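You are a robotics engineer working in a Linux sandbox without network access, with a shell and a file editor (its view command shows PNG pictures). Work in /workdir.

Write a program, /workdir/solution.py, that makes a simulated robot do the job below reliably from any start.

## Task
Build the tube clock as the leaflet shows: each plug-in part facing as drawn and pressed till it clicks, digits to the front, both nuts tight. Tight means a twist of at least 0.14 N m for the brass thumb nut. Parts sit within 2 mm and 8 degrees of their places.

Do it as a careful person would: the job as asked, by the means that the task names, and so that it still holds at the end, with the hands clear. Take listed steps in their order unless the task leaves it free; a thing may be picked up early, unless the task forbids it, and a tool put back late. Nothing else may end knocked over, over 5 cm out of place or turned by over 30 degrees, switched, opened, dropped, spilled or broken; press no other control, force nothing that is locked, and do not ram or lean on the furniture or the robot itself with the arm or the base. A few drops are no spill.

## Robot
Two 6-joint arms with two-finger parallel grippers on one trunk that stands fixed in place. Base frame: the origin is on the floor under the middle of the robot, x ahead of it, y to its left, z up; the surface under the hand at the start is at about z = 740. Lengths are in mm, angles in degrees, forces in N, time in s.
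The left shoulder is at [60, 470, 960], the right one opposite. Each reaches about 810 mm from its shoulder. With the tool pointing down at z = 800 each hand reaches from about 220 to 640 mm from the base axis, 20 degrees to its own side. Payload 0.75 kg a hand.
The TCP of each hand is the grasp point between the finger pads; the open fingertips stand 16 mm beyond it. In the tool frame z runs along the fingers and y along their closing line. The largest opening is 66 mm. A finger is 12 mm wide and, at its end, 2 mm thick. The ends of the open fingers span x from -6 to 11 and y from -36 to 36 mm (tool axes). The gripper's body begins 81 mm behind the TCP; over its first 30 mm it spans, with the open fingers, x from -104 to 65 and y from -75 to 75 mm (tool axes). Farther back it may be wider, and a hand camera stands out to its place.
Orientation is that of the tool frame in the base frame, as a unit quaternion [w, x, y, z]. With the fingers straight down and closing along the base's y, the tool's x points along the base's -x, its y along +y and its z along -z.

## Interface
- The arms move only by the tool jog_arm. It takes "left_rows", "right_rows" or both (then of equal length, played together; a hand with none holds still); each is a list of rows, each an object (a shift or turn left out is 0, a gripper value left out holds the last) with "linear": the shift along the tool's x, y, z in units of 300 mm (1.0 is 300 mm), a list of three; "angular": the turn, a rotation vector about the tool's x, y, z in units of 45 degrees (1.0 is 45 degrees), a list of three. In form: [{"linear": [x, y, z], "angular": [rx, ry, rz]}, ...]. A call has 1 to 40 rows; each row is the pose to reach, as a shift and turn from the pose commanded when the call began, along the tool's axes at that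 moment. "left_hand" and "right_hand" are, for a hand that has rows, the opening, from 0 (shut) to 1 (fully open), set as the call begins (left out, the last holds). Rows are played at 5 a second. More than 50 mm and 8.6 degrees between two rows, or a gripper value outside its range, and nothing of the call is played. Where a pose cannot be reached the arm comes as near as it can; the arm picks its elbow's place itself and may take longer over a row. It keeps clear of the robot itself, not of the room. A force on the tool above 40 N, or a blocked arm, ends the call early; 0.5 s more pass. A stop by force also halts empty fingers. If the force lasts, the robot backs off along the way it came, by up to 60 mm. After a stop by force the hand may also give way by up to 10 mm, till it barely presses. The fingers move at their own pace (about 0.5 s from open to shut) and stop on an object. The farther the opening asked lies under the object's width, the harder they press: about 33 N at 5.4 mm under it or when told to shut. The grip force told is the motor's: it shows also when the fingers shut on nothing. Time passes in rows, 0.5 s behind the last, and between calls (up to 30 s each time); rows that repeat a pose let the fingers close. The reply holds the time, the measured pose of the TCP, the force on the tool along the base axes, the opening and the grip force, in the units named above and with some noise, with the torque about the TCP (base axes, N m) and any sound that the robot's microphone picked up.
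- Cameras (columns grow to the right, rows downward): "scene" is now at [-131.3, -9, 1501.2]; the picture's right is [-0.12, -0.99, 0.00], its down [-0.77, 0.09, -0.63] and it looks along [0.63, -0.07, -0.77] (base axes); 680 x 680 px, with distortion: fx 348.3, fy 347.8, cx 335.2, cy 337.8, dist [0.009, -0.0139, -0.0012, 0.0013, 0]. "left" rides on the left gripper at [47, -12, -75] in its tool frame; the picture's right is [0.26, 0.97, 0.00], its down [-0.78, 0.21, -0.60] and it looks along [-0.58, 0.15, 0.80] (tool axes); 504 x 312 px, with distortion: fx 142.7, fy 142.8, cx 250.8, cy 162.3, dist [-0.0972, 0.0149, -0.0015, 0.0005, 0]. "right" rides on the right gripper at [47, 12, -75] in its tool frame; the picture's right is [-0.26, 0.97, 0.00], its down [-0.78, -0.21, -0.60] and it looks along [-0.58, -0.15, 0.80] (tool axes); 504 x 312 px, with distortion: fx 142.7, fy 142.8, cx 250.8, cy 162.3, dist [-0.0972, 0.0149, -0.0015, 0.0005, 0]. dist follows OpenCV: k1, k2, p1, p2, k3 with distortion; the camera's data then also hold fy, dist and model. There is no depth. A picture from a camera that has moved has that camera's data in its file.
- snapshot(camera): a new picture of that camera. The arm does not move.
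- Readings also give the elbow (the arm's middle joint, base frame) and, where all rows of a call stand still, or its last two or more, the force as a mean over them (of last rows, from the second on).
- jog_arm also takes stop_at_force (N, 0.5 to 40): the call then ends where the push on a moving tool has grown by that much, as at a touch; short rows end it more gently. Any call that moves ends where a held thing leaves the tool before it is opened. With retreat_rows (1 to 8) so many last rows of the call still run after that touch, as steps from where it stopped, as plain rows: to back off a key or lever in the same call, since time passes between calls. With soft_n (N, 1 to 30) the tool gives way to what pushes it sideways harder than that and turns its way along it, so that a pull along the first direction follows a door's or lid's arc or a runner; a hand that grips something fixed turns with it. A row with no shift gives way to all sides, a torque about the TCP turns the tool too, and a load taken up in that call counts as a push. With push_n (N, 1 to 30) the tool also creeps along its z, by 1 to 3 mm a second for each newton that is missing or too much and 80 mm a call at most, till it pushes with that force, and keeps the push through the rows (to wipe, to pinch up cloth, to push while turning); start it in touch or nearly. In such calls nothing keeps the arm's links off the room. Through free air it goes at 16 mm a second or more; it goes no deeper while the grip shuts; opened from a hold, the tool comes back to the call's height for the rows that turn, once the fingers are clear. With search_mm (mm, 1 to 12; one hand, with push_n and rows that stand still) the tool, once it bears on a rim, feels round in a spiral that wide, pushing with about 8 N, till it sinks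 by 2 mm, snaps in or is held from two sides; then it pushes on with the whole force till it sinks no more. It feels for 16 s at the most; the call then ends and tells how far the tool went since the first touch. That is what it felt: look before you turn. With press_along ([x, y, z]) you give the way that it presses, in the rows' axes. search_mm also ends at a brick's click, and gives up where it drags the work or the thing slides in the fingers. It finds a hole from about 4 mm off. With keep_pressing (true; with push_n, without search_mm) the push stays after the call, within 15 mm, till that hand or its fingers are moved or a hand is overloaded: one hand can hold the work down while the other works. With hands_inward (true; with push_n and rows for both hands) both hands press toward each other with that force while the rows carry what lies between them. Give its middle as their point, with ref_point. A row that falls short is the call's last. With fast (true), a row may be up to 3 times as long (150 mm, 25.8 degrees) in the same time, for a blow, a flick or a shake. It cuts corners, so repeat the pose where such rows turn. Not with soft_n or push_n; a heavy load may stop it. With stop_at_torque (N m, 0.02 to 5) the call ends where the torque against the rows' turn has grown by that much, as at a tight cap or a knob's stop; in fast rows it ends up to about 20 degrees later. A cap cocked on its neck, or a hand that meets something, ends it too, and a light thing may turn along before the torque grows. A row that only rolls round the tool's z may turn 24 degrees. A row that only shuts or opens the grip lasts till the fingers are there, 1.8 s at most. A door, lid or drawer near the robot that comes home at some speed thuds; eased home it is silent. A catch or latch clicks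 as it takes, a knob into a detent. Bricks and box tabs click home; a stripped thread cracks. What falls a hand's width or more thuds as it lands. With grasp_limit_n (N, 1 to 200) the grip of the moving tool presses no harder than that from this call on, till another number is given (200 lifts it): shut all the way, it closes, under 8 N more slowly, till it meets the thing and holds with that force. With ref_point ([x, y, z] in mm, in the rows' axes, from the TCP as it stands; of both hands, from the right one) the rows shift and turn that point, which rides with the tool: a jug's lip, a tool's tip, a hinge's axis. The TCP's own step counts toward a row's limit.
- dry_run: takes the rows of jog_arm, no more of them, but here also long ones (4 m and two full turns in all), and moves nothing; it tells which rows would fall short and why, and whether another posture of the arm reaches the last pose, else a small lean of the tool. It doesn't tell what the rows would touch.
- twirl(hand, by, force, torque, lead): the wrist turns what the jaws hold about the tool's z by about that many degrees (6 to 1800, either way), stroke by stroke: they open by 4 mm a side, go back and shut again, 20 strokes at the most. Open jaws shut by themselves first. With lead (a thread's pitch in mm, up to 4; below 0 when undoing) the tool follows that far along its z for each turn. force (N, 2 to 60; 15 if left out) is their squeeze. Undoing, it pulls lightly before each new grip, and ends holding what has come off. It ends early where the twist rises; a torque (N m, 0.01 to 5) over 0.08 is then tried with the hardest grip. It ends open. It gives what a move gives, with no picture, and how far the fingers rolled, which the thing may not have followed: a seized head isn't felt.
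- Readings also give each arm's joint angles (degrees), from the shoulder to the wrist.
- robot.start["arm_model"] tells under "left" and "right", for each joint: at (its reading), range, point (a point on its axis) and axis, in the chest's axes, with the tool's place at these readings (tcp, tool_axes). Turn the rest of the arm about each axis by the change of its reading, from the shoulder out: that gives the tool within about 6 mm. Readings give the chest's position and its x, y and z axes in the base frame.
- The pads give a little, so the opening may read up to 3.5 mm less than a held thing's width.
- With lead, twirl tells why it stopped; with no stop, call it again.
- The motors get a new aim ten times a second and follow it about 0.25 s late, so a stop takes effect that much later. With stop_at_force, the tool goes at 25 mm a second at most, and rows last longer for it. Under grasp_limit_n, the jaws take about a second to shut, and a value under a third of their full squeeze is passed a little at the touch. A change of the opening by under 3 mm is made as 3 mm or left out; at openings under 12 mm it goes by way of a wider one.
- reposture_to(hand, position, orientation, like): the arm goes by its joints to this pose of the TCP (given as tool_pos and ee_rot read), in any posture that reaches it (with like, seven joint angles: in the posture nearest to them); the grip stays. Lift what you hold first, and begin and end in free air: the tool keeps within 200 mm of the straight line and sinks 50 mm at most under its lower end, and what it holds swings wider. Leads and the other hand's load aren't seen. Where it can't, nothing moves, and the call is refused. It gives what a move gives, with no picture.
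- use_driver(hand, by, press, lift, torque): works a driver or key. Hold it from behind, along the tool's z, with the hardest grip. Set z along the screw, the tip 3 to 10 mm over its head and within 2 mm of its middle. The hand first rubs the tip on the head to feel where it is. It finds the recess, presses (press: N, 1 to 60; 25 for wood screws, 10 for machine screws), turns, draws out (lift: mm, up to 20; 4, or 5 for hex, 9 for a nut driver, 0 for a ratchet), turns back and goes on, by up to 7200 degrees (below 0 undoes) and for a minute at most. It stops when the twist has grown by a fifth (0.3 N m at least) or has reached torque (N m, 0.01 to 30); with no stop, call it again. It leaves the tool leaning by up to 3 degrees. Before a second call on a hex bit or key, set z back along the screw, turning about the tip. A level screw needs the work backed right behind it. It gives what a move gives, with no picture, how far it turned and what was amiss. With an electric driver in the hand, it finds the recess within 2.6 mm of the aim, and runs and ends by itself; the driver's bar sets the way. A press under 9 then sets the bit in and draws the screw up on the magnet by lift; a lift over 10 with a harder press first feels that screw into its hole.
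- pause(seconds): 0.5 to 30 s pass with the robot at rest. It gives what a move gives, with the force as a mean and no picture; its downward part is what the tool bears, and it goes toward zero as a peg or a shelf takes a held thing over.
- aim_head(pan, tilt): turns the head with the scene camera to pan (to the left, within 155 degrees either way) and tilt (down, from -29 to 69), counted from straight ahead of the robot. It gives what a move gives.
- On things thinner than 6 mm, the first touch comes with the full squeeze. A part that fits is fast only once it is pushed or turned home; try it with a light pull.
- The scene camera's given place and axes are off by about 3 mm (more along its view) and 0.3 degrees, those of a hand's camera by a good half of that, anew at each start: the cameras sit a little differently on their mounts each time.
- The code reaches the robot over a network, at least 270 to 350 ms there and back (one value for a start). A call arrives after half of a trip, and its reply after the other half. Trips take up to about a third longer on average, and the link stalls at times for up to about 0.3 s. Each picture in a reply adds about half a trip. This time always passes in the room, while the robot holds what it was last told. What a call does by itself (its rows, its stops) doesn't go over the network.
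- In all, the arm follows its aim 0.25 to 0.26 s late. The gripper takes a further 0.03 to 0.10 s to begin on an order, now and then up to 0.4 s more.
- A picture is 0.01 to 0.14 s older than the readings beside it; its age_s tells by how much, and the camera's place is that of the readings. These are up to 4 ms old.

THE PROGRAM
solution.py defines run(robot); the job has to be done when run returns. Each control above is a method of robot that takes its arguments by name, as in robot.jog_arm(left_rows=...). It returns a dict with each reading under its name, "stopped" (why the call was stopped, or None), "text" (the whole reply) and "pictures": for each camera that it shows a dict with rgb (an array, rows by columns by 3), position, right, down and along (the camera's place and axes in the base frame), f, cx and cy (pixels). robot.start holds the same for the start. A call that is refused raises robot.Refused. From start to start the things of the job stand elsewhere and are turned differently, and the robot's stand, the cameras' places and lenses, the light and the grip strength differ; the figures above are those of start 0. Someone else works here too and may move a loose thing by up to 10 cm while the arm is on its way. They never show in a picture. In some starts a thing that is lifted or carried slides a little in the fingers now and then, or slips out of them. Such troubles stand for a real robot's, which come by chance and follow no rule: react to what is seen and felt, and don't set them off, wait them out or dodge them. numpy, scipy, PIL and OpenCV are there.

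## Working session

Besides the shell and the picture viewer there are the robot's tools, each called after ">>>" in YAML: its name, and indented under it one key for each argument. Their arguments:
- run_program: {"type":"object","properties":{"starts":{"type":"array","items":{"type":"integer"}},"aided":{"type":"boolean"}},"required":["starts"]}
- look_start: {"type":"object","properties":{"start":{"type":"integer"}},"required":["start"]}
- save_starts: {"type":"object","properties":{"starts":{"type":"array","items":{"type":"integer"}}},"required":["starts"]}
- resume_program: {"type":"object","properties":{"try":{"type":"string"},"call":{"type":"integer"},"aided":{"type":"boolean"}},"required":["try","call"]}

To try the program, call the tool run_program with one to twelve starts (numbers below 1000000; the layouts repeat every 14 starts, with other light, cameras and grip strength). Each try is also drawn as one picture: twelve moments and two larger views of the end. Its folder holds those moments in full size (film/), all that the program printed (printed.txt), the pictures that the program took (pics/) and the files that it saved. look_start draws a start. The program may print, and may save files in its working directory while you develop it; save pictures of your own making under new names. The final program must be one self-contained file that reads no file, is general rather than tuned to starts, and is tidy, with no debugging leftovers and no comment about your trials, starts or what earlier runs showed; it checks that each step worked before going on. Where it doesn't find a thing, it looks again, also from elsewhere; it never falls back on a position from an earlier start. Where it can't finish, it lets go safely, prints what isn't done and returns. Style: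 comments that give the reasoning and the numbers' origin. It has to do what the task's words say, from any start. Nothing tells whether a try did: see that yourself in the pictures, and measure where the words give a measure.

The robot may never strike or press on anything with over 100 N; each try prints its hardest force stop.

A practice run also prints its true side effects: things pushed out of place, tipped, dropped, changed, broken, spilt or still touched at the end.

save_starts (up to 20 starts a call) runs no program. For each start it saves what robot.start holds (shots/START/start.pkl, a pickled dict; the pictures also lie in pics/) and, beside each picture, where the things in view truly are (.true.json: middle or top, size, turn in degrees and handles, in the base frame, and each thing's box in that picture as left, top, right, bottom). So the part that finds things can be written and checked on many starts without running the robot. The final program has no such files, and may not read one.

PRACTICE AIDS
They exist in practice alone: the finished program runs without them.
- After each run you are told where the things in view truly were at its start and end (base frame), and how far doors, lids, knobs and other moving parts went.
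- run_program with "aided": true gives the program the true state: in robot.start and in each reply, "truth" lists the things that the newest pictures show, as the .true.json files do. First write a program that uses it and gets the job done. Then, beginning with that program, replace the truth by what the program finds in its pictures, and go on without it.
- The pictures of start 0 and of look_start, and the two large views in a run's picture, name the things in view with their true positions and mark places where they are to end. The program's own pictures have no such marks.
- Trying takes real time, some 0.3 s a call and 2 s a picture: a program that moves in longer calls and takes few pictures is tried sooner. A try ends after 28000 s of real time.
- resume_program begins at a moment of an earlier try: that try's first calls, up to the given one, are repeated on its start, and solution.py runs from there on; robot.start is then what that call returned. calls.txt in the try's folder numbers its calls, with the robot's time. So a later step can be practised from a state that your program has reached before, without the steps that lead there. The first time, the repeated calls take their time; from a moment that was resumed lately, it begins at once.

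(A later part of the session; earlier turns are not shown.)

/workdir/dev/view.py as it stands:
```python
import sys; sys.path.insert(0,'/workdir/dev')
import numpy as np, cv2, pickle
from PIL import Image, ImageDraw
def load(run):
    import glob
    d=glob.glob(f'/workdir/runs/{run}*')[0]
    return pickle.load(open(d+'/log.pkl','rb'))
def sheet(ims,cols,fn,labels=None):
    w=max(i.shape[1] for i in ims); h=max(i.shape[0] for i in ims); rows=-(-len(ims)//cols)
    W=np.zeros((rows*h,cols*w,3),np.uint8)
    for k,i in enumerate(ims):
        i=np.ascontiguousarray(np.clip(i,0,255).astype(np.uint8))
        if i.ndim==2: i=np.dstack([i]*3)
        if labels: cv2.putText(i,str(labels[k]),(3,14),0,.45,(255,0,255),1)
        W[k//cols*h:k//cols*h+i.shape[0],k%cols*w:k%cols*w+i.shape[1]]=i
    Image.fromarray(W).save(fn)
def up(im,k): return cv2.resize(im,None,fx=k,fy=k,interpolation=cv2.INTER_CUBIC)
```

```bash
cd /workdir; cat src/50_arm.py src/55_room.py src/60_calib.py
```

```text
# ----------------------------------------------------------------------------
# The arms.
# ----------------------------------------------------------------------------

# Link lengths as robot.start["arm_model"] gives them.
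UPPER_ARM, FOREARM, HAND = np.array([59.55, 0.0, 300.0]), 300.0, 199.7
TOOL_DOWN = np.diag([-1.0, 1.0, -1.0])
WIDEST = 66.0
# The joints' ranges from the same model, less a few degrees; the wrist is kept bent, off its singular line.
LOWEST, HIGHEST = np.array([-120.0, -60, 14, -110, 6, -170]), np.array([120.0, 68, 150, 110, 122, 170])
# Friction: a joint stays put until its order leads by SLACK degrees, and then stops within SCATTER.
SLACK = np.array([0.11, 0.8, 0.32, 0.2, 0.12, 0.12])
SCATTER = np.array([0.06, 0.07, 0.11, 0.1, 0.14, 0.14])
# N m for each degree by which an order leads its joint, from force readings against a fixed stop.
STIFFNESS = np.array([1.6, 4.6, 4.0, 1.0, 2.1, 0.6])


def quaternion_axes(quaternion):
    w, x, y, z = quaternion
    return Rotation.from_quat([x, y, z, w]).as_matrix()


def heading_vector(heading):
    return turn(Z * heading)[:, 0]


def heading_of(vector):
    return float(np.degrees(np.arctan2(vector[1], vector[0])))


def pointing(heading, lean=0.0, toward=None):
    """Tool axes with the camera on the near side as one looks along heading, and the fingers
    leaning from straight down toward that heading or another one."""
    way = heading_vector(heading if toward is None else toward)
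    return turn(np.cross(way, Z) * lean) @ turn(Z * heading) @ TOOL_DOWN


def camera_pose(picture):
    left, _, right = np.linalg.svd(np.stack([picture["right"], picture["down"], picture["along"]], 1))
    return pose(picture["position"], left @ right)


class Kinematics:
    """An arm's six joints, counted about the base's z or y when all stand at 0."""

    def __init__(self, shoulder):
        self.shoulder = np.asarray(shoulder, float)

    def chain(self, joints):
        """The tool's pose and its Jacobian (mm and degrees for a degree)."""
        axes, place, lines = np.eye(3), self.shoulder, []
        for angle, axis, link in zip(joints, (Z, Y, Y, Z, Y, Z), (0 * Z, UPPER_ARM, FOREARM * Z, 0 * Z, 0 * Z, HAND * Z)):
            lines.append((axes @ axis, place))
            axes = axes @ turn(axis * angle)
            place = place + axes @ link
        directions, points = np.array(lines).transpose(1, 0, 2)
        return pose(place, axes), np.c_[np.radians(np.cross(directions, place - points)), directions].T

    def forward(self, joints):
        return self.chain(joints)[0]

    def inverse(self, tool):
        """The joints for a pose with the elbow up and the wrist bent down, or None beyond reach."""
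        wrist = tool[:3, 3] - HAND * tool[:3, 2] - self.shoulder
        out, far, upper = np.hypot(*wrist[:2]), norm(wrist), norm(UPPER_ARM)
        cosine = (upper ** 2 + far ** 2 - FOREARM ** 2) / (2 * upper * far)
        if abs(cosine) >= 1:
            return None
        waist = np.degrees(np.arctan2(wrist[1], wrist[0]))
        first = np.arctan2(out, wrist[2]) - np.arccos(cosine)
        second = np.degrees(np.arctan2(out - upper * np.sin(first), wrist[2] - upper * np.cos(first)))
        shoulder = np.degrees(first - np.arctan2(UPPER_ARM[0], UPPER_ARM[2]))
        rest = (turn(Z * waist) @ turn(Y * second)).T @ tool[:3, :3]
        roll, bend, spin = np.degrees([np.arctan2(rest[1, 2], rest[0, 2]), np.arccos(np.clip(rest[2, 2], -1, 1)),
                                       np.arctan2(rest[2, 1], -rest[2, 0])])
        return np.array([waist, shoulder, second - shoulder, roll, bend, spin])


class Arm(Kinematics):
    """An arm with its camera.  Poses are those of the real fingers, not the ones that the motors tell."""

    def __init__(self, link, side):
        start = link.robot.start
        super().__init__(np.add(start["chest position"], start["arm_model"][side]["point"][1]))
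        self.link, self.side = link, side
        self.signs = np.ones(6) if side == "right" else np.array([-1.0, 1, 1, -1, 1, -1])
        self.offsets, self.bend = np.zeros(6), np.eye(4)
        self.read(start)
        self.order = self.joints.copy()
        self.sag, self.slack = np.zeros(6), SLACK.copy()
        self.unsure = np.array([np.diag([0.3, 0.2 * slack]) ** 2 for slack in SLACK])
        self.lens = Lens(start["pictures"][side])
        self.told_mount = inv(self.forward(self.joints)) @ camera_pose(start["pictures"][side])
        self.mount = self.told_mount.copy()
        self.brightest = np.zeros((self.lens.height, self.lens.width), np.float32)
        self.views = []
        link.arms.append(self)

    def read(self, reply):
        """The joint readings are rounded to 0.1 degrees, a millimetre at the tool; the pose sharpens them."""
        joints = np.delete(reply[self.side + "_joint angles"], 2) * self.signs
        told = pose(reply[self.side + "_tool_pos"], quaternion_axes(reply[self.side + "_ee_rot"]))
        tool, jacobian = self.chain(joints)
        weights = 1 / np.array([0.1, 0.1, 0.1, 0.05, 0.05, 0.05])
        rows = np.vstack([jacobian * weights[:, None], np.eye(6) / 0.04])
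        self.joints = joints + np.linalg.lstsq(rows, np.r_[gap(told, tool) * weights, np.zeros(6)], rcond=None)[0]
        self.force = np.array(reply[self.side + "_wrist_force"], float)
        self.torque = np.array(reply[self.side + "_torque"], float)
        self.opening = float(reply[self.side + "_opening"])

    def tool_at(self, joints):
        return self.forward(joints + self.offsets) @ self.bend

    @property
    def tool(self):
        return self.tool_at(self.joints)

    def solve(self, tool):
        joints = self.inverse(tool @ inv(self.bend))
        return None if joints is None else joints - self.offsets

    def leeway(self, tool):
        """By how many degrees the joints stay inside their ranges at this pose; below 0 it is out of reach."""
        joints = self.solve(tool)
        return -90.0 if joints is None else float(np.minimum(joints - LOWEST, HIGHEST - joints).min())

    def outward(self, point):
        return heading_of(point - self.shoulder)

    def play(self, orders, **options):
        """Sends a list of joint orders as rows.  Gives the last reply."""
        steps, last = [], self.order
        for order in orders:
            step = gap(self.forward(order), self.forward(last))
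            count = int(max(norm(step[:3]) / 44, norm(step[3:]) / 7.8)) + 1
            steps += [last + (order - last) * (k + 1) / count for k in range(count)]
            last = order
        for first in range(0, len(steps), 40):
            part, back = steps[first:first + 40], inv(self.forward(self.order))
            moves = [back @ self.forward(order) for order in part]
            rows = [{"linear": (move[:3, 3] / 300).tolist(), "angular": (turn_of(move) / 45).tolist()} for move in moves]
            reply = self.link.call("jog_arm", **{self.side + "_rows": rows}, **options)
            self.order = part[-1]
            if reply["stopped"] or "out of reach" in reply["text"]:
                self.order = self.joints.copy()
                reply["short"] = True
                break
        return reply

    def follow(self, path, hold=2, free=True, **options):
        """Takes the joints along a path, each led by its slack, and then eases them.

        Only a move through free air tells anything about sag and slack.
        """
        orders, last, way = [], self.joints, np.zeros(6)
        start = self.joints
        for joints in path:
            moving = np.abs(joints - last) > SCATTER / 2
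            way = np.where(moving, np.sign(joints - last), way)
            last = np.where(moving, joints, last)
            orders.append(joints + self.sag + way * self.slack)
        reply = self.play(orders + orders[-1:] * hold + [path[-1] + self.sag], **options)
        if free and "short" not in reply:
            self.learn(path[-1] - self.joints, way, np.abs(path[-1] - start).max())
        return reply

    def learn(self, short, way, travel):
        """A Kalman step for each joint's sag and slack, from how far it fell short."""
        for k in range(6):
            self.unsure[k] += np.diag([0.015 + 0.01 * min(travel, 30), 0.001 * min(travel, 30)]) ** 2
            if way[k]:
                effect = np.array([1.0, way[k]])
                gain = self.unsure[k] @ effect / (effect @ self.unsure[k] @ effect + SCATTER[k] ** 2)
                self.sag[k] += gain[0] * short[k]
                self.slack[k] = np.clip(self.slack[k] + gain[1] * short[k], SLACK[k] / 2, SLACK[k] * 2)
                self.unsure[k] -= np.outer(gain, effect @ self.unsure[k])

    def line(self, target, pace=30.0, first=None):
        """Joint positions along the straight way to a pose."""
        first = self.joints if first is None else first
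        start, goal = self.tool_at(first), self.solve(target)
        spin = goal[5] - first[5]
        step = gap(target @ pose(axes=turn(-Z * spin)), start)
        count = int(max(norm(step[:3]) / pace, norm(step[3:]) / 5, abs(spin) / 6.5)) + 1
        path = []
        for k in range(1, count):
            joints = self.solve(nudged(start, step * k / count) @ pose(axes=turn(Z * spin * k / count)))
            even = first + (goal - first) * k / count
            if joints is None or (np.minimum(joints - LOWEST, HIGHEST - joints)[:5] < 0).any():
                joints = even
            joints[5] = even[5] + wrap(joints[5] - even[5])
            path.append(joints)
        return path + [goal]

    def move(self, *targets, pace=30.0, **options):
        path = [self.joints]
        for target in targets:
            path += self.line(target, pace, path[-1])
        return self.follow(path[1:], **options)

    def settle(self, target, within=0.6, tries=4):
        """Moves to a pose again and again until the readings have the fingers there; height counts half."""
        for _ in range(tries):
            miss = gap(target, self.tool)
            if norm(miss[:3] * (1, 1, 0.5)) < within and norm(miss[3:]) < 0.7:
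                break
            self.move(target, pace=12)

    def lead(self, force, torque=(0, 0, 0)):
        """By how much the orders must lead the joints for the tool to exert this force and torque."""
        jacobian = self.chain(self.joints)[1]
        return (np.degrees(force) @ jacobian[:3] / 1000 + np.asarray(torque) @ jacobian[3:]) / STIFFNESS

    def press(self, force, at=(0, 0, 0), rows=6, **options):
        """Builds up a force at a point of the tool.  A plain order to go down would push sideways too, half as hard."""
        lead = self.lead(force, np.cross(self.tool[:3, :3] @ at, force) / 1000)
        lead += np.clip(lead, -self.slack, self.slack) * 0.7
        start, end = self.order, self.joints + self.sag + lead
        ramp = [start + (end - start) * (k + 1) / rows for k in range(rows)]
        return self.play(ramp + [end] * 3, **options)

    def ease(self):
        """Takes all push off the tool, so that it does not spring aside when it comes free."""
        rest = self.joints + self.sag
        return self.play([(self.order + rest) / 2] + [rest] * 3)

    def grip(self, opening, **options):
        return self.play([self.order] * 3, **{self.side + "_hand": opening / WIDEST}, **options)

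    def look(self):
        picture = self.link.call("snapshot", camera=self.side)["pictures"][self.side]
        # The joints creep; the picture's data tell where they had got to.
        flange, jacobian = self.chain(self.joints)
        self.joints = self.joints + np.linalg.lstsq(
            jacobian, gap(camera_pose(picture) @ inv(self.told_mount), flange), rcond=1e-3)[0]
        if self.opening > WIDEST - 0.5:
            self.brightest = np.maximum(self.brightest, picture["rgb"].mean(2, dtype=np.float32))
        return Shot(picture["rgb"], self.lens, self.tool @ self.mount, finger_mask(self.lens, self.mount, self.opening))


class Link:
    def __init__(self, robot):
        self.robot, self.arms = robot, []

    def call(self, name, **arguments):
        reply = getattr(self.robot, name)(**arguments)
        if "left_tool_pos" in reply:
            for arm in self.arms:
                arm.read(reply)
        return reply


# ----------------------------------------------------------------------------
# Keeping clear.  The hand is a cloud of points and each thing an upright box.
# ----------------------------------------------------------------------------


def box_points(low, high, spacing):
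    """Points on the faces of a box."""
    lines = [np.linspace(a, b, int((b - a) / spacing) + 2) for a, b in zip(low, high)]
    grid = np.stack(np.meshgrid(*lines), -1).reshape(-1, 3)
    return grid[((grid == low) | (grid == high)).any(1)]


# The body as the robot's description gives it, drawn on to the wrist, and the camera's housing.
BODY_POINTS = np.vstack([box_points((-104, -75, -111), (65, 75, -81), 20), box_points((-50, -50, -230), (65, 50, -111), 30),
                         box_points((30, -35, -100), (72, 35, -62), 18)])
# One finger, from its 2 mm end back to the slide: the corners of its section at each depth.
FINGER_POINTS = np.array([(x, y, z) for z in (16, 12, 8, 3, -3, -10, -20, -32, -45, -60)
                          for x in np.linspace(-2 - 0.36 * (16 - z), 10 + 0.2 * (16 - z), 4)
                          for y in (0.1 * (16 - z), 2.5 + 0.44 * (16 - z))])


def hand_points(opening):
    return np.vstack([finger_points(FINGER_POINTS, opening, 1), finger_points(FINGER_POINTS, opening, -1), BODY_POINTS])


def room_around(points, boxes):
    """The least distance from points to boxes, each (pose of its foot, half length, half width, height)."""
    least = np.inf
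    for frame, length, width, height in boxes:
        out = np.abs(carry(inv(frame), points) - Z * height / 2) - (length, width, height / 2)
        least = min(least, (np.linalg.norm(np.maximum(out, 0), axis=1) + np.minimum(out.max(1), 0)).min())
    return float(least)


def raised(arm, tool, by):
    """The pose so much higher, drawn in toward the shoulder as far as the arm's reach asks."""
    for back in range(0, 200, 5):
        higher = shifted(tool, Z * by - heading_vector(arm.outward(tool[:3, 3])) * back)
        if arm.leeway(higher) > 0:
            return higher
    return tool


def travel(arm, target, boxes, load=None, margin=22.0, **options):
    """Takes the hand to a pose by the lowest way that keeps it and its load (points in the tool's frame) clear.

    The margin is twice what the soft joints sag on a long move.
    """
    points = hand_points(arm.opening) if load is None else np.vstack([hand_points(arm.opening), load])

    def room(tool):
        cloud = carry(tool, points)
        return min(room_around(cloud, boxes), cloud[:, 2].min() - TABLE)

    start, best = arm.tool, None
    lower = min(start[2, 3], target[2, 3])
    for rise in range(0, 281, 20):
        ends = [raised(arm, tool, max(lower + rise - tool[2, 3], 0)) for tool in (start, target)]
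        least = min(room(arm.tool_at(joints)) for joints in [arm.solve(ends[0])] + arm.line(ends[1], 20, arm.solve(ends[0]))
                    if joints is not None)
        if best is None or least > best[0] + 1:
            best = least, ends
        if least > margin:
            break
    over_start, over_target = best[1]
    if norm(gap(over_start, start)) > 1:
        arm.move(over_start, over_target, **options)
    else:
        arm.move(over_target, **options)
    if norm(gap(over_target, target)) > 1:
        arm.move(target, pace=20, **options)


def view_pose(arm, point, distance, spin=0.0, lean=0.0, toward=0.0):
    """A tool pose that has the point in the free upper half of the hand's picture.

    spin and toward count from the line that leads out from the shoulder.  The tool leans out
    farther where the arm would not reach otherwise.
    """
    out = arm.outward(point)
    sight = np.array([-0.12, -np.sign(arm.mount[1, 3]) * 0.08, 1.0])
    for more in range(0, 60, 4):
        axes = turn(np.cross(heading_vector(out), Z) * more) @ pointing(out + spin, lean, out + toward)
        tool = pose(point - axes @ (sight * distance + arm.mount[:3, 3]), axes)
        if arm.leeway(tool) > 2:
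            return tool
    return None


def calibrate(arm, anchors):
    """Finds the joints' zero errors from views of the base, which stands flat on the table.

    Each view is (joints, the base as the camera saw it, its information matrix, a number for the
    place where the base stood).  anchors holds a guess (x, y, yaw) and its doubt for each place.
    """
    places = sorted({view[3] for view in arm.views})
    doubts = np.r_[1.5, 1.5, 1.5, 3, 3, 3, 1, 1, 1, 0.2, 0.2, 0.2, np.concatenate([anchors[k][1] for k in places])]
    guess = np.r_[np.zeros(12), np.concatenate([anchors[k][0] for k in places])]
    floor = np.diag([0.4, 0.4, 0.4, 0.3, 0.3, 0.1]) ** 2
    whiten = [np.linalg.inv(np.linalg.cholesky(4 * np.linalg.inv(view[2]) + floor)) for view in arm.views]

    def misses(scaled):
        values = guess + scaled * doubts
        arm.offsets, arm.bend = values[:6], pose(values[6:9], turn(values[9:12]))
        stood = {k: level(x, y, TABLE, yaw) for k, (x, y, yaw) in zip(places, values[12:].reshape(-1, 3))}
        out = [white @ gap(arm.tool_at(joints) @ arm.mount @ seen, stood[place])
               for (joints, seen, _, place), white in zip(arm.views, whiten)]
        return np.r_[np.concatenate(out), scaled]

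    answer = least_squares(misses, np.zeros(len(guess)), loss="soft_l1", f_scale=2, max_nfev=15)
    misses(answer.x)
    return dict(zip(places, (guess + answer.x * doubts)[12:].reshape(-1, 3))), answer.fun[:-len(guess)].reshape(-1, 6)
```

```bash
cd /workdir; cat dev/h.py dev/tube.py dev/common.py dev/show.py dev/shape.py
```

```text
import pickle, os, sys
np.set_printoptions(suppress=True,precision=2,linewidth=200)
_out=open('out.txt','w')
def say(*a): print(*[round(float(x),2) if isinstance(x,(float,np.floating)) else x for x in a],file=_out,flush=True)
SHOTS=[]; CALLS=[]; MOVES=[]; KEYS=set(); TRUTH={}; NCALL=[0]
_call=Link.call
def _logged(self,name,**kw):
    r=_call(self,name,**kw); NCALL[0]+=1
    if r.get('truth'):
        tr=r['truth']['things'] if isinstance(r['truth'],dict) else r['truth']
        TRUTH['last']=tr
    if name!='snapshot': CALLS.append(dict(n=NCALL[0],name=name,kw={k:(v[-1] if k.endswith('_rows') else v) for k,v in kw.items()},text=r['text'],arms={a.side:(a.joints.copy(),a.force.copy(),a.torque.copy(),a.opening) for a in self.arms}))
    if r.get('sound') or r.get('sounds') or r.get('heard'): say('   SOUND',r.get('sound'),r.get('sounds'),r.get('heard'))
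    for k in r:
        if k not in KEYS: KEYS.add(k); len(CALLS)>2 and k[:5] not in('taken','stopp','left_','right') and say('   new key',k,str(r[k])[:200])
    extra=[l for l in r['text'].split('\n') if l.split(':')[0] not in r and 'joints allow' not in l and l.strip()]
    if name!='snapshot' and (extra or r['stopped']): say('   call',NCALL[0],name,r['stopped'],extra)
    return r
Link.call=_logged
_look=Arm.look
def _look2(self,tag=None):
    s=_look(self); s.n=len(SHOTS)
    SHOTS.append(dict(tag=tag,side=self.side,rgb=s.image.astype(np.uint8),camera=s.camera,joints=self.joints.copy(),opening=self.opening,mount=self.mount.copy(),blur=self.lens.blur,call=NCALL[0],truth=TRUTH.get('last')))
    return s
Arm.look=_look2
def dump(link=None,extra=None):
    pickle.dump(SHOTS,open('log.pkl','wb')); pickle.dump(CALLS,open('calls.pkl','wb')); pickle.dump(MOVES,open('moves.pkl','wb'))
    if link: save(link,extra)
def save(link,extra=None):
    r=link.robot; link.robot=None
    pickle.dump(([{k:v for k,v in a.__dict__.items() if k not in('link','lens')}|{'lens':a.lens.__dict__} for a in link.arms],extra),open(f'state{NCALL[0]}.pkl','wb')); link.robot=r; say('saved at call',NCALL[0])
def restore(robot,run,call):
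    import glob
    arms,extra=pickle.load(open(glob.glob(f'/workdir/runs/{run}*/state{call}.pkl')[0],'rb')); link=Link(robot); NCALL[0]=call
    for d in arms:
        a=Arm.__new__(Arm); a.__dict__.update(d); a.link=link; l=Lens.__new__(Lens); l.__dict__.update(d['lens']); a.lens=l; link.arms.append(a)
    for a in link.arms:
        if not hasattr(a,'sag'):
            a.sag=np.zeros(6); a.slack=SLACK.copy(); a.unsure=np.array([np.diag([0.3, 0.2 * slack]) ** 2 for slack in SLACK]); a.stale=True
    return link,extra
_learn=Arm.learn
def _learn2(self,short,way,travel):
    MOVES.append((self.side,NCALL[0],self.joints.copy(),short.copy(),way.copy(),travel,self.sag.copy(),self.slack.copy(),self.opening)); _learn(self,short,way,travel)
Arm.learn=_learn2
def truth_of(robot,start=None):
    t=robot.start['truth']; return t['things'] if isinstance(t,dict) else t
def truth_boxes(T,skip=()):
    B=[(level(*t['centre'][:2],TABLE,t['yaw']),t['size'][0]/2,t['size'][1]/2,t['foot_top_z'][1]-TABLE) for t in T if t['name'] not in skip]
    return B+[(level(790,0,TABLE),100,900,230)]
PARK={'left':pose((300,430,960),pointing(0)),'right':pose((300,-430,960),pointing(0))}
def tip_pose(point,axes,back=3.): return pose(np.asarray(point,float)+Z*back*-axes[2,2]-axes@np.array([4.2,0,17-back]),axes)
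def st(A,*a): say(*a,A.side,'tool',A.tool[:3,3],'F',A.force,'T',A.torque,'open',A.opening,'call',NCALL[0])
def see(A,solids,F,doubt=(6,6,2,.4,.4,5),reach=10,tag=None,softs=(2,1,0),mask=None):
    sh=A.look(tag)
    if mask is not None: sh=sh.without(mask(sh))
    G=F
    if reach: s,G=slide(sh,solids,F,reach,1.); G=pose(G[:3,3],F)
    m=fit(sh,solids,G,doubt,softs,prior=F); say('  see',tag,sh.n if hasattr(sh,'n') else len(SHOTS)-1,'score',m.score,'shown',m.shown,'moved',gap(m.frame,F)); return m
def cal(link,T):
    L,R=link.arms; b=[t for t in T if t['name']=='clock base'][0]
    anchors={0:(np.r_[b['centre'][:2],b['yaw']],np.array([.5,.5,.5]))}
    L.move(PARK['left']); R.move(PARK['right'])
    for A in (L,R):
        for i,(dist,spin,lean,toward,dx) in enumerate([(230,0,0,0,0),(190,60,0,0,0),(180,100,25,100,0),(170,0,30,0,0),(180,-100,25,-100,0),(170,-40,25,70,0),(170,40,25,-70,0)]):
            B=level(*anchors[0][0][:2],TABLE,anchors[0][0][2])
            P=view_pose(A,carry(B,(dx,0,15)),dist,spin,lean,toward)
            if P is None: continue
            A.move(P); sh=A.look('cal')
            s,F=slide(sh,BASE,B,30,1.5); m=fit(sh,BASE,F,[10,10,10,5,5,5],(3,1.5,.7,0),rounds=5)
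            if m.score>.6: A.views.append((A.joints.copy(),inv(sh.camera)@m.frame,m.sure,0))
            if i in (1,6):
                A.mount=find_mount(A.lens,A.brightest,A.told_mount); pl,res=calibrate(A,anchors); say(A.side,A.mount[:3,3],pl,A.offsets,gap(A.bend,np.eye(4)),res.std(0))
        if A is L: A.move(PARK[A.side])
    return level(*pl[0][:2],TABLE,pl[0][2])

def flat(F,z=TABLE): return level(F[0,3],F[1,3],z,yaw_of(F))
def tru(name): return [(t['centre'],t['yaw'],t.get('tilt'),t['foot_top_z']) for t in TRUTH['last'] if name in t['name']]

def over(A,solids,H,B,seat,tag,base=None):
    sh=A.look(tag)
    mp=fit(sh,solids,A.tool@H,(1,1,1,2,2,2),(1,0)); H=inv(A.tool)@mp.frame
    mb=fit(sh.without(sh.cover(solids,mp.frame)),base or BASE,B,(3,3,3,1.5,1.5,2),(1.5,.7,0))
    say('  over',sh.n,'part',mp.score,'base',mb.score,mb.shown,'base moved',gap(mb.frame,B),'rel',gap(inv(mb.frame)@mp.frame,seat))
    return H,mb.frame

def pick(A,solids,F,G,width,boxes,tag,round=False):
    A.grip(width+14); travel(A,shifted(F@G,Z*35),boxes); y=.01 if round else 1
    F=see(A,solids,F,(6,6,1.5,.4,.4,6*y),14,tag).frame
    A.move(shifted(flat(F)@G,Z*14),pace=10); F=see(A,solids,F,(2,2,1,.4,.4,3*y),0,tag,(1,0)).frame
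    A.move(flat(F)@G,pace=4)
    A.settle(flat(F)@G,.8,2); st(A,'down',gap(A.tool,flat(F)@G))
    A.grip(0); st(A,'shut'); H=inv(A.tool)@flat(F); H[1,3]=0
    A.move(shifted(A.tool,Z*40),pace=12); st(A,'up')
    m=see(A,solids,A.tool@H,(2,2,.5,1,1,4*y),0,tag+' held'); H=inv(A.tool)@m.frame
    say('in hand',gap(H,inv(G)))
    return H
def over2(A,solids,H,B,seat,tag,base=None):
    sh=A.look(tag); mb=fit(sh.without(sh.cover(solids,A.tool@H)),base or BASE,B,(3,3,1,.3,.3,2),(1.5,.7,0))
    say('  over',sh.n,'base',mb.score,mb.shown,'base moved',gap(mb.frame,B),'rel',gap(inv(mb.frame)@A.tool@H,seat))
    return mb.frame
def unpress(A):
    A.ease(); st(A,'eased')
def web_grip(x,heading,pitch,roll,depth):
    ax=pointing(heading,pitch,90)@turn(X*roll)
    out=np.array([(-2-.36*30,0,-13),(-2,0,17),(10,0,17),(10+.2*30,0,-13)])@ax.T
    out[:,2]-=out[:,2].min()+depth; dz=out[0,2]-(np.array([-2-.36*30,0,-13])@ax.T)[2]
    pts=np.vstack([np.linspace(a,b,100) for a,b in zip(out[:-1],out[1:])]); pts=pts[pts[:,2]<3]
    c=(pts[:,1].min()+pts[:,1].max())/2; say('section',np.ptp(pts[:,1]))
    return pose((x-(np.array([4,0,14])@ax.T)[0],RING_Y-c,dz),ax)
import types
def _register():
    m=types.ModuleType('sol'); sys.modules['sol']=m
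    for k,v in list(globals().items()):
        if isinstance(v,type) and v.__module__==__name__: v.__module__='sol'; setattr(m,k,v)
_register()
import atexit; atexit.register(dump)
def brief(r): say('   ',{k:v for k,v in r.items() if k not in('text','pictures','truth','chest position','chest axes','head pan, tilt') and not k.startswith(('left_','right_'))})
BS=BASE+[s.moved(k*STUD_X,STUD_Y,18) for s in SLEEVE[:1] for k in (1,-1)]+[s.moved(-2,ROW_Y,18) for s in RED]+[s.moved(0,0,37) for s in PLATE]
from common import *
from shape import optimise
PAINTS.update(stripe=(200,190,170),screen=(50,48,52),disc=(130,125,115),copper=(170,95,50),cap=(200,190,175))
def tube(p):
    return [Solid((0,0,p['r']),12,p['h'],'disc','black'),Solid((0,-p['r'],p['sw'],.25),12,p['sh'],'stripe'),
      Solid((0,0,p['dr']),p['dz']-.6,p['dz'],'disc'),Solid((0,p['py'],p['pw'],p['pt']),p['p0'],p['p1'],'screen'),
      Solid((0,p['z1'],p['r1']),p['y8']-p['t'],p['y8']+p['t'],'copper',holes=[(0,p['z1'],p['r1']-p['w'])],lying=True),
      Solid((0,p['z2'],p['r2']),p['y8']-p['t'],p['y8']+p['t'],'copper',holes=[(0,p['z2'],p['r2']-p['w'])],lying=True),
      *[Solid((s*p['ox'],p['oy'],.4,.4),p['o0'],p['o1'],'orange') for s in (1,-1)],
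      Solid((0,0,p['cr']),p['cz']-.6,p['cz'],'cap')]
P0=dict(r=8.5,h=18,sw=1.2,sh=18,dr=6.5,dz=22,py=2.5,pw=5.5,pt=.4,p0=24,p1=53,z1=33,r1=5,z2=43,r2=4.5,y8=-2.5,t=.4,w=1,ox=4.6,oy=0,o0=32,o1=44,cr=7,cz=55)
TUBES=[(472,145,-83),(471,99,-105),(470,53,-66),(524,144,-96),(523,98,-79),(522,52,-119)]
if __name__=='__main__':
    S=load('012'); V=[];Fs=[]
    for i,k in [(66,2),(66,1),(66,5),(67,1),(67,2),(64,0),(64,1),(64,3),(64,4),(62,0),(70,1),(70,4),(72,1),(72,4),(65,3),(65,0)]:
        d=dict(S[i]); d['camera']=shifted(d['camera'],Z*4.5); sh=shot_of(d); F=level(*TUBES[k][:2],745,TUBES[k][2])
        for j,t in enumerate(TUBES):
            if j!=k: sh=sh.without(sh.cover(tube(P0),level(*t[:2],745,t[2]),2))
        m=fit(sh,tube(P0),F,(3,3,3,.1,.1,.3),(3,2,1,0),rounds=6); print(i,k,round(m.score,2),round(m.shown,2),gap(m.frame,F))
        if m.shown>.6: V.append(sh); Fs.append(m.frame)
    P,Fs=optimise(tube,P0,[k for k in P0 if k not in('r',)],V,Fs,iters=8,doubt=(3,3,3,.3,.3,.5),h=.2,verbose=True)
    ims=[]
    for sh,F in zip(V,Fs):
        m=Match(sh,tube(P),F); print(round(m.score,3),F[:3,3],yaw_of(F))
        k=200/max(m.image.shape[:2]); ims+=[cv2.resize(x,None,fx=k,fy=k,interpolation=cv2.INTER_CUBIC) for x in (m.image,m.drawn)]
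    sheet(ims,8,'/workdir/v/a.png')
import sys; sys.path.insert(0,'/workdir/dev')
from view import *
import glob,json,os
from scipy.spatial.transform import Rotation
for _f in sorted(glob.glob('/workdir/src/[0-9]*.py')): exec(compile(open(_f).read(),_f,'exec'))
np.set_printoptions(suppress=True,precision=2,linewidth=200)
def q2R(q): return Rotation.from_quat([q[1],q[2],q[3],q[0]]).as_matrix()
def campose(p):
    u,_,v=np.linalg.svd(np.stack([p['right'],p['down'],p['along']],1)); return pose(p['position'],u@v)
def start(i): return pickle.load(open(f'/workdir/shots/{i}/start.pkl','rb'))
_S3=start(3); LENS={s:Lens(_S3['pictures'][s]) for s in ('left','right')}
def shot_of(d,lens=None):
    lens=lens or LENS[d['side']]
    return Shot(d['rgb'],lens,d['camera'],finger_mask(lens,d['mount'],d['opening']))
def crop(sh,p,r,size=240):
    c=sh.pixels(np.array(p,float)); k=size/(2*r*143/norm(np.array(p)-sh.camera[:3,3]))
    return cv2.warpAffine(sh.image,np.array([[k,0,size/2-k*c[0]],[0,k,size/2-k*c[1]]]),(size,size),flags=cv2.INTER_CUBIC)
from common import *
# usage: show.py run cols scale idx...
S=load(sys.argv[1]); cols=int(sys.argv[2]); k=float(sys.argv[3]); idx=[int(i) for i in sys.argv[4:]] or range(len(S))
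ims=[]
for i in idx:
    d=S[i]; sh=shot_of(d); c=LENS[d['side']].pixels(carry(inv(d['mount']),np.array([4.,0,18])))
    w,h=(int(170/1),130); x0,y0=int(c[0]-w/2),int(c[1]-h*.55)
    ims.append(up(d['rgb'][y0:y0+h,x0:x0+w],k))
sheet(ims,cols,'/workdir/v/a.png',[f"{i} {S[i]['tag']}" for i in idx])
from common import *
def optimise(build,P,free,views,poses,iters=3,doubt=(10,10,10,5,5,5),h=.25,sig=2.0,priors=None,verbose=True):
    P=dict(P); P0=dict(P); poses=list(poses); priors=priors or list(poses); pull=np.diag(1/np.square(np.array(doubt,float)))
    for it in range(iters):
        n=len(free); H=np.eye(n)/sig**2; g=np.array([P0[k]-P[k] for k in free])/sig**2; keep=[]; sc=[]
        Ms=[(build({**P,k:P[k]+h}),build({**P,k:P[k]-h})) for k in free]; M=build(P)
        for sh,F,pr in zip(views,poses,priors):
            m=Match(sh,M,F); used=m.weight>0; sc.append(m.score)
            def dr(M,F): return m.edges(Match(sh,M,F,window=m.window).drawn)[used].ravel()
            J=[(dr(a,F)-dr(b,F))/(2*h) for a,b in Ms]
            for k in range(6):
                st=np.zeros(6); st[k]=h*(1 if k<3 else 60/np.ptp(corners_of(M),axis=0).max())
                J.append((dr(M,nudged(F,st))-dr(M,nudged(F,-st)))/(2*st[k]))
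            J=np.array(J).T; size=blur((m.error**2).sum(-1),1.)[used]/3
            w=np.repeat(1/(max(np.median(size),2)+.25*size),3)/8
            A=(J*w[:,None]).T@J; b=(J*w[:,None]).T@m.error[used].ravel()
            A[n:,n:]+=pull; b[n:]-=pull@gap(F,pr)
            Ai=np.linalg.inv(A[n:,n:]); H+=A[:n,:n]-A[:n,n:]@Ai@A[n:,:n]; g+=b[:n]-A[:n,n:]@Ai@b[n:]; keep.append((Ai,A[n:,:n],b[n:]))
        d=np.clip(np.linalg.solve(H,g),-1,1)
        for k,v in zip(free,d): P[k]+=v
        poses=[nudged(F,Ai@(b-B@d)) for F,(Ai,B,b) in zip(poses,keep)]
        if verbose: print('score',round(np.mean(sc),3),'step',abs(d).max().round(2),flush=True)
    sd=np.sqrt(np.diag(np.linalg.inv(H)))
    print({k:round(float(P[k]),2) for k in free}); print('sd>0.1',{k:round(float(s),2) for k,s in zip(free,sd) if s>.1})
    return P,poses
```

```bash
cd /workdir; cat dev/view.py dev/e9.py dev/e10.py dev/e11.py dev/e12.py dev/e13.py dev/e14.py dev/e15.py; ls shots/3 shots/3/pics start0/pics
```

```text
import sys; sys.path.insert(0,'/workdir/dev')
import numpy as np, cv2, pickle
from PIL import Image, ImageDraw
def load(run):
    import glob
    d=glob.glob(f'/workdir/runs/{run}*')[0]
    return pickle.load(open(d+'/log.pkl','rb'))
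def sheet(ims,cols,fn,labels=None):
    w=max(i.shape[1] for i in ims); h=max(i.shape[0] for i in ims); rows=-(-len(ims)//cols)
    W=np.zeros((rows*h,cols*w,3),np.uint8)
    for k,i in enumerate(ims):
        i=np.ascontiguousarray(np.clip(i,0,255).astype(np.uint8))
        if i.ndim==2: i=np.dstack([i]*3)
        if labels: cv2.putText(i,str(labels[k]),(3,14),0,.45,(255,0,255),1)
        W[k//cols*h:k//cols*h+i.shape[0],k%cols*w:k%cols*w+i.shape[1]]=i
    Image.fromarray(W).save(fn)
def up(im,k): return cv2.resize(im,None,fx=k,fy=k,interpolation=cv2.INTER_CUBIC)
def run(robot):
    link,(T,B,H)=restore(robot,'014',84); L,R=link.arms
    seat=level(-2,ROW_Y,BOARD)
    R.move(shifted(B@seat@inv(H),Z*0),pace=2); st(R,'in'); H,B=over(R,RED,H,B,seat,'in'); say(tru('red'),tru('base'))
    for n in (8,15,22):
        r=R.press(-Z*n,(4,0,17)); st(R,'push',n); H,B=over(R,RED,H,B,seat,'push'); say(tru('red'),tru('base'))
    R.ease(); st(R,'eased'); R.grip(26); st(R,'open'); R.look('open'); say(tru('red'),tru('base'))
    R.move(shifted(R.tool,Z*22),pace=5); st(R,'up'); R.look('up'); say(tru('red'),tru('base'))
    R.grip(0); save(link,(T,B))
    P=B@tip_pose((-6,ROW_Y,BOARD+16),pointing(0))
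    R.settle(shifted(P,Z*7),.7); R.move(P,pace=3); st(R,'touch'); R.look('touch'); say(tru('red'),tru('base'))
    for n in (5,10,15,20,25,30):
        r=R.press(-Z*n,(4,0,17)); st(R,'push',n); R.look('push'); say(tru('red'),tru('base'))
        if 'click' in r['text']: say(r['text']); break
    R.ease(); R.move(shifted(R.tool,Z*30),pace=5); R.look('up'); say(tru('red'),tru('base'))
    dump(link,(T,B))
def run(robot):
    link,(T,B)=restore(robot,'016',117); L,R=link.arms; B=flat(B)
    boxes=truth_boxes(T,('clock base',))+[(B,110,35,53)]
    G=tip_pose((0,0,7),pointing(0))
    for k,(xy,side) in enumerate([((380,-153),1),((531,-321),-1)]):
        F=level(*xy,TABLE,60); H=pick(R,SLEEVE,F,G,14,boxes,'sleeve',True)
        seat=level(side*STUD_X,STUD_Y,STUD_TOP,180)
        travel(R,shifted(B@seat@inv(H),Z*22),boxes)
        B=over2(R,SLEEVE,H,B,seat,'over')
        for off in ([(0,1.5),(1.5,0),(0,0)] if k==0 else [(2.5,0)]):
            s2=shifted(seat,(*off,0))
            R.move(shifted(B@s2@inv(H),Z*5),pace=5); B=over2(R,SLEEVE,H,B,seat,'over'); R.settle(shifted(B@s2@inv(H),Z*3),.5,3); B=over2(R,SLEEVE,H,B,seat,'over'); say(tru('sleeve'),tru('base'))
            if k==0:
                R.move(shifted(B@s2@inv(H),-Z*9),pace=2); st(R,'down',off); B=over2(R,SLEEVE,H,B,seat,'in'); say(tru('sleeve'),tru('base'))
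                if off!=(0,0): R.move(shifted(B@s2@inv(H),Z*8),pace=3)
            else:
                save(link,(T,B,H))
                r=R.play([R.order]*3,push_n=6,search_mm=4); say(r['text'][-600:]); st(R,'search'); unpress(R); B=over2(R,SLEEVE,H,B,seat,'in'); say(tru('sleeve'),tru('base'))
        rel=gap(inv(B)@R.tool@H,seat)
        if rel[2]>-5:
            r=R.play([R.order]*3,push_n=6,search_mm=4); say(r['text'][-600:]); st(R,'search'); unpress(R); B=over2(R,SLEEVE,H,B,seat,'in'); say(tru('sleeve'),tru('base'))
        R.move(shifted(B@seat@inv(H),-Z*(STUD_TOP-19)),pace=4); st(R,'bottom'); R.ease(); R.grip(30); R.move(shifted(R.tool,Z*50),pace=10); R.look('done'); say(tru('sleeve'),tru('base'))
    dump(link,(T,B))
def run(robot):
    link,(T,B)=restore(robot,'017',190); L,R=link.arms; B=level(314,-43,TABLE,-92)
    resync(R)
    boxes=truth_boxes(T,('clock base',))+[(B,110,35,53)]
    F=level(581,-183,752,-87); first=True
    for name,G,op in [('web',web_grip(0,90,0,0,4),23),('web30p25',web_grip(30.5,90,25,0,4),32),('web30p30r12',web_grip(30.5,90,30,-12,5),32),('web61p20',web_grip(61,90,20,0,3),23),('w95',tip_pose((92,0,-4),pointing(180)),66)]:
        say('==',name,R.leeway(F@G),R.solve(F@G)); R.grip(op)
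        back=pose((0,0,-1))
        if first: travel(R,shifted(F@G,Z*45),boxes); first=False
        else: R.move(shifted(F@G,Z*45),pace=15)
        m=see(R,PLATE+RAILS,F,(4,4,1,.4,.4,3),0,name); F=flat(m.frame,752)
        R.move(F@G@pose((0,0,-16)),pace=8); R.settle(F@G@pose((0,0,-14)),.7); m=see(R,PLATE+RAILS,F,(2,2,1,.4,.4,2),0,name,(1,0)); F=flat(m.frame,752)
        R.move(F@G,pace=3,free=False); st(R,'down',gap(R.tool,F@G)); R.look('down'); say(tru('plate'))
        R.grip(0); st(R,'shut'); R.look('shut'); say(tru('plate')); P=R.tool
        R.move(shifted(P,Z*25),pace=6); link.call('pause',seconds=3); st(R,'up'); R.look('up'); say(tru('plate'))
        link.call('pause',seconds=8); R.look('up'); say(tru('plate'))
        R.move(shifted(P,Z*5),pace=4); R.move(shifted(P,-Z*1),pace=3,free=False); R.ease(); R.grip(op); R.move(R.tool@pose((0,0,-45)),pace=6); R.look('back'); t=tru('plate'); say(t,tru('rest'))
        F=level(*t[0][0][:2],752,t[0][1])
    dump(link,(T,B))
def run(robot):
    link,(T,B)=restore(robot,'018',306); L,R=link.arms; B=level(313,-43,TABLE,-91)
    boxes=truth_boxes(T,('clock base',))+[(B,110,35,53)]
    F=level(587,-176,752,-80); G=web_grip(0,90,8,0,4); op=23
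    R.grip(op); R.move(shifted(F@G,Z*45),pace=15)
    m=see(R,PLATE,F,(4,4,1,.03,.03,3),0,'p'); F=flat(m.frame,752)
    R.move(F@G@pose((0,0,-16)),pace=8); R.settle(F@G@pose((0,0,-14)),.7); m=see(R,PLATE,F,(2,2,1,.03,.03,2),0,'p',(1,0)); F=flat(m.frame,752)
    R.move(F@G,pace=3,free=False); st(R,'down',gap(R.tool,F@G)); R.grip(0); H=inv(R.tool)@F
    R.move(shifted(R.tool,Z*70),pace=12); m=see(R,PLATE,R.tool@H,(2,2,.5,1,.1,2),0,'held'); H=inv(R.tool)@m.frame; say(tru('plate'),m.frame[:3,3])
    BS=BASE+[s.moved(k*STUD_X,STUD_Y,18) for s in SLEEVE[:1] for k in (1,-1)]+[s.moved(-2,ROW_Y,18) for s in RED]
    seat=level(0,0,49)
    R.move(shifted(B@seat@inv(H),Z*40),pace=20)
    B=over2(R,PLATE,H,B,seat,'over',BS)
    R.move(shifted(B@seat@inv(H),Z*12),pace=8); B=over2(R,PLATE,H,B,seat,'over',BS)
    R.settle(shifted(B@seat@inv(H),Z*7),.5,4); B=over2(R,PLATE,H,B,seat,'over',BS); say(tru('plate'),tru('base'),tru('sleeve'))
    save(link,(T,B,H,BS))
    R.move(shifted(B@seat@inv(H),-Z*5),pace=2,free=False); st(R,'down'); H,B=over(R,PLATE,H,B,seat,'down',BS); say(tru('plate'),tru('base'))
    for k in range(2):
        if gap(inv(B)@R.tool@H,seat)[2]<-10.5: break
        r=R.play([R.order]*3,push_n=4,search_mm=4); say(r.get('the right tool went since the first touch')); st(R,'search'); H,B=over(R,PLATE,H,B,seat,'in',BS); say(tru('plate'),tru('base'))
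    R.ease(); R.grip(op); R.move(R.tool@pose((0,0,-45)),pace=6); R.look('back'); say(tru('plate'),tru('base'))
    dump(link,(T,B))
def run(robot):
    link,(T,B)=restore(robot,'020',330); L,R=link.arms; B=level(314,-41.5,TABLE,-91)
    boxes=truth_boxes(T,('clock base','gold cover plate','black sleeve','red power module'))+[(B,110,35,53)]
    G=pose((0,0,2+17),pointing(0))@pose((-1,0,0))
    F=level(591,-337,TABLE,20); H=pick(R,NUT,F,G,21,boxes,'nut',True); say('axis',inv(R.bend)[:3,3],'H',H[:3,3])
    seat=level(STUD_X,STUD_Y,49,150)
    travel(R,shifted(B@seat@inv(H),Z*28),boxes)
    B=over2(R,NUT,H,B,seat,'over',BS)
    R.move(shifted(B@seat@inv(H),Z*8),pace=5); B=over2(R,NUT,H,B,seat,'over',BS); R.settle(shifted(B@seat@inv(H),Z*6),.5,3); B=over2(R,NUT,H,B,seat,'over',BS); say(tru('nut'),tru('base'))
    save(link,(T,B,H))
    R.move(shifted(B@seat@inv(H),-Z*4),pace=2,free=False); st(R,'down'); B=over2(R,NUT,H,B,seat,'in',BS); say(tru('nut'),tru('base'))
    r=R.play([R.order]*3,push_n=4,search_mm=3); brief(r); st(R,'search'); B=over2(R,NUT,H,B,seat,'in',BS); say(tru('nut'),tru('base'))
    save(link,(T,B,H))
    for k in range(4):
        r=link.call('twirl',hand='right',by=360,lead=1.0,torque=.2); brief(r); st(R,'twirl',R.joints); R.look('tw'); say(tru('nut'),tru('base'))
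    dump(link,(T,B))
def run(robot):
    link,(T,B)=restore(robot,'021',363); L,R=link.arms
    for k in range(3):
        r=link.call('twirl',hand='right',by=1080,lead=.75,torque=.22); brief(r); st(R,'twirl',R.joints); R.look('tw'); say(tru('nut'),tru('base'))
        if r['fingers rolled']<1000: break
    say(r['text'][-500:])
    save(link,(T,B))
    R.order=R.joints+R.sag
    R.grip(0); st(R,'grip',R.joints); R.look('g'); say(tru('nut'),tru('base'))
    for k in range(10):
        r=R.play([R.order+np.eye(6)[5]*1.5]*4); st(R,'turn',k,R.joints[5],r.get('heard')); 
        if k%2: R.look('g'); say(tru('nut'),tru('base'))
    R.ease(); R.grip(32)
    dump(link,(T,B))
def run(robot):
    link,(T,B)=restore(robot,'021',363); L,R=link.arms; B=level(314,-42,TABLE,-91)
    R.order=R.joints+R.sag; R.unsure[:,0,0]+=.3
    R.grip(32); R.move(shifted(R.tool,Z*20),pace=5); foot=41.5
    def nut(): return carry(B,(STUD_X,STUD_Y,foot))
    def at(spin,h=1.5): return pose(nut()+Z*(17+h),pointing(R.outward(nut())-spin))@pose((-3.5,0,0))
    def lookb():
        sh=R.look('b'); m=fit(sh,BS+[s.moved(STUD_X,STUD_Y,foot) for s in NUT],B,(3,3,1,.1,.1,2),(1.5,.7,0)); say('  base',m.score,m.shown,gap(m.frame,B),tru('nut'),tru('base')); return m.frame
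    done=False
    for k in range(5):
        R.move(at(-130,20 if k==0 else 3)); B=lookb(); R.move(at(-130),pace=4); R.settle(at(-130),.8,2); st(R,'at',R.joints[5],gap(R.tool,at(-130)))
        R.grip(0); st(R,'shut'); 
        o=R.order.copy(); r=R.play([o+np.eye(6)[5]*7.5*(i+1) for i in range(34)],stop_at_torque=.06); st(R,'turned',R.joints[5]); B=lookb()
        if r['stopped']:
            save(link,(T,B))
            for i in range(14):
                r=R.play([R.order+np.eye(6)[5]*2.5]*4); st(R,'turn',i,R.joints[5],R.order[5]-R.joints[5],r.get('heard'))
                if i%2: B=lookb()
                if R.torque[2]>.3: break
            done=True
        R.ease(); R.grip(32); foot-=.5
        if done: break
    dump(link,(T,B))
shots/3:
pics
start.pkl

shots/3/pics:
000_left.json
000_left.png
000_left.true.json
000_right.json
000_right.png
000_right.true.json
000_scene.json
000_scene.png
000_scene.true.json

start0/pics:
000_left.json
000_left.png
000_right.json
000_right.png
000_scene.json
000_scene.png
```

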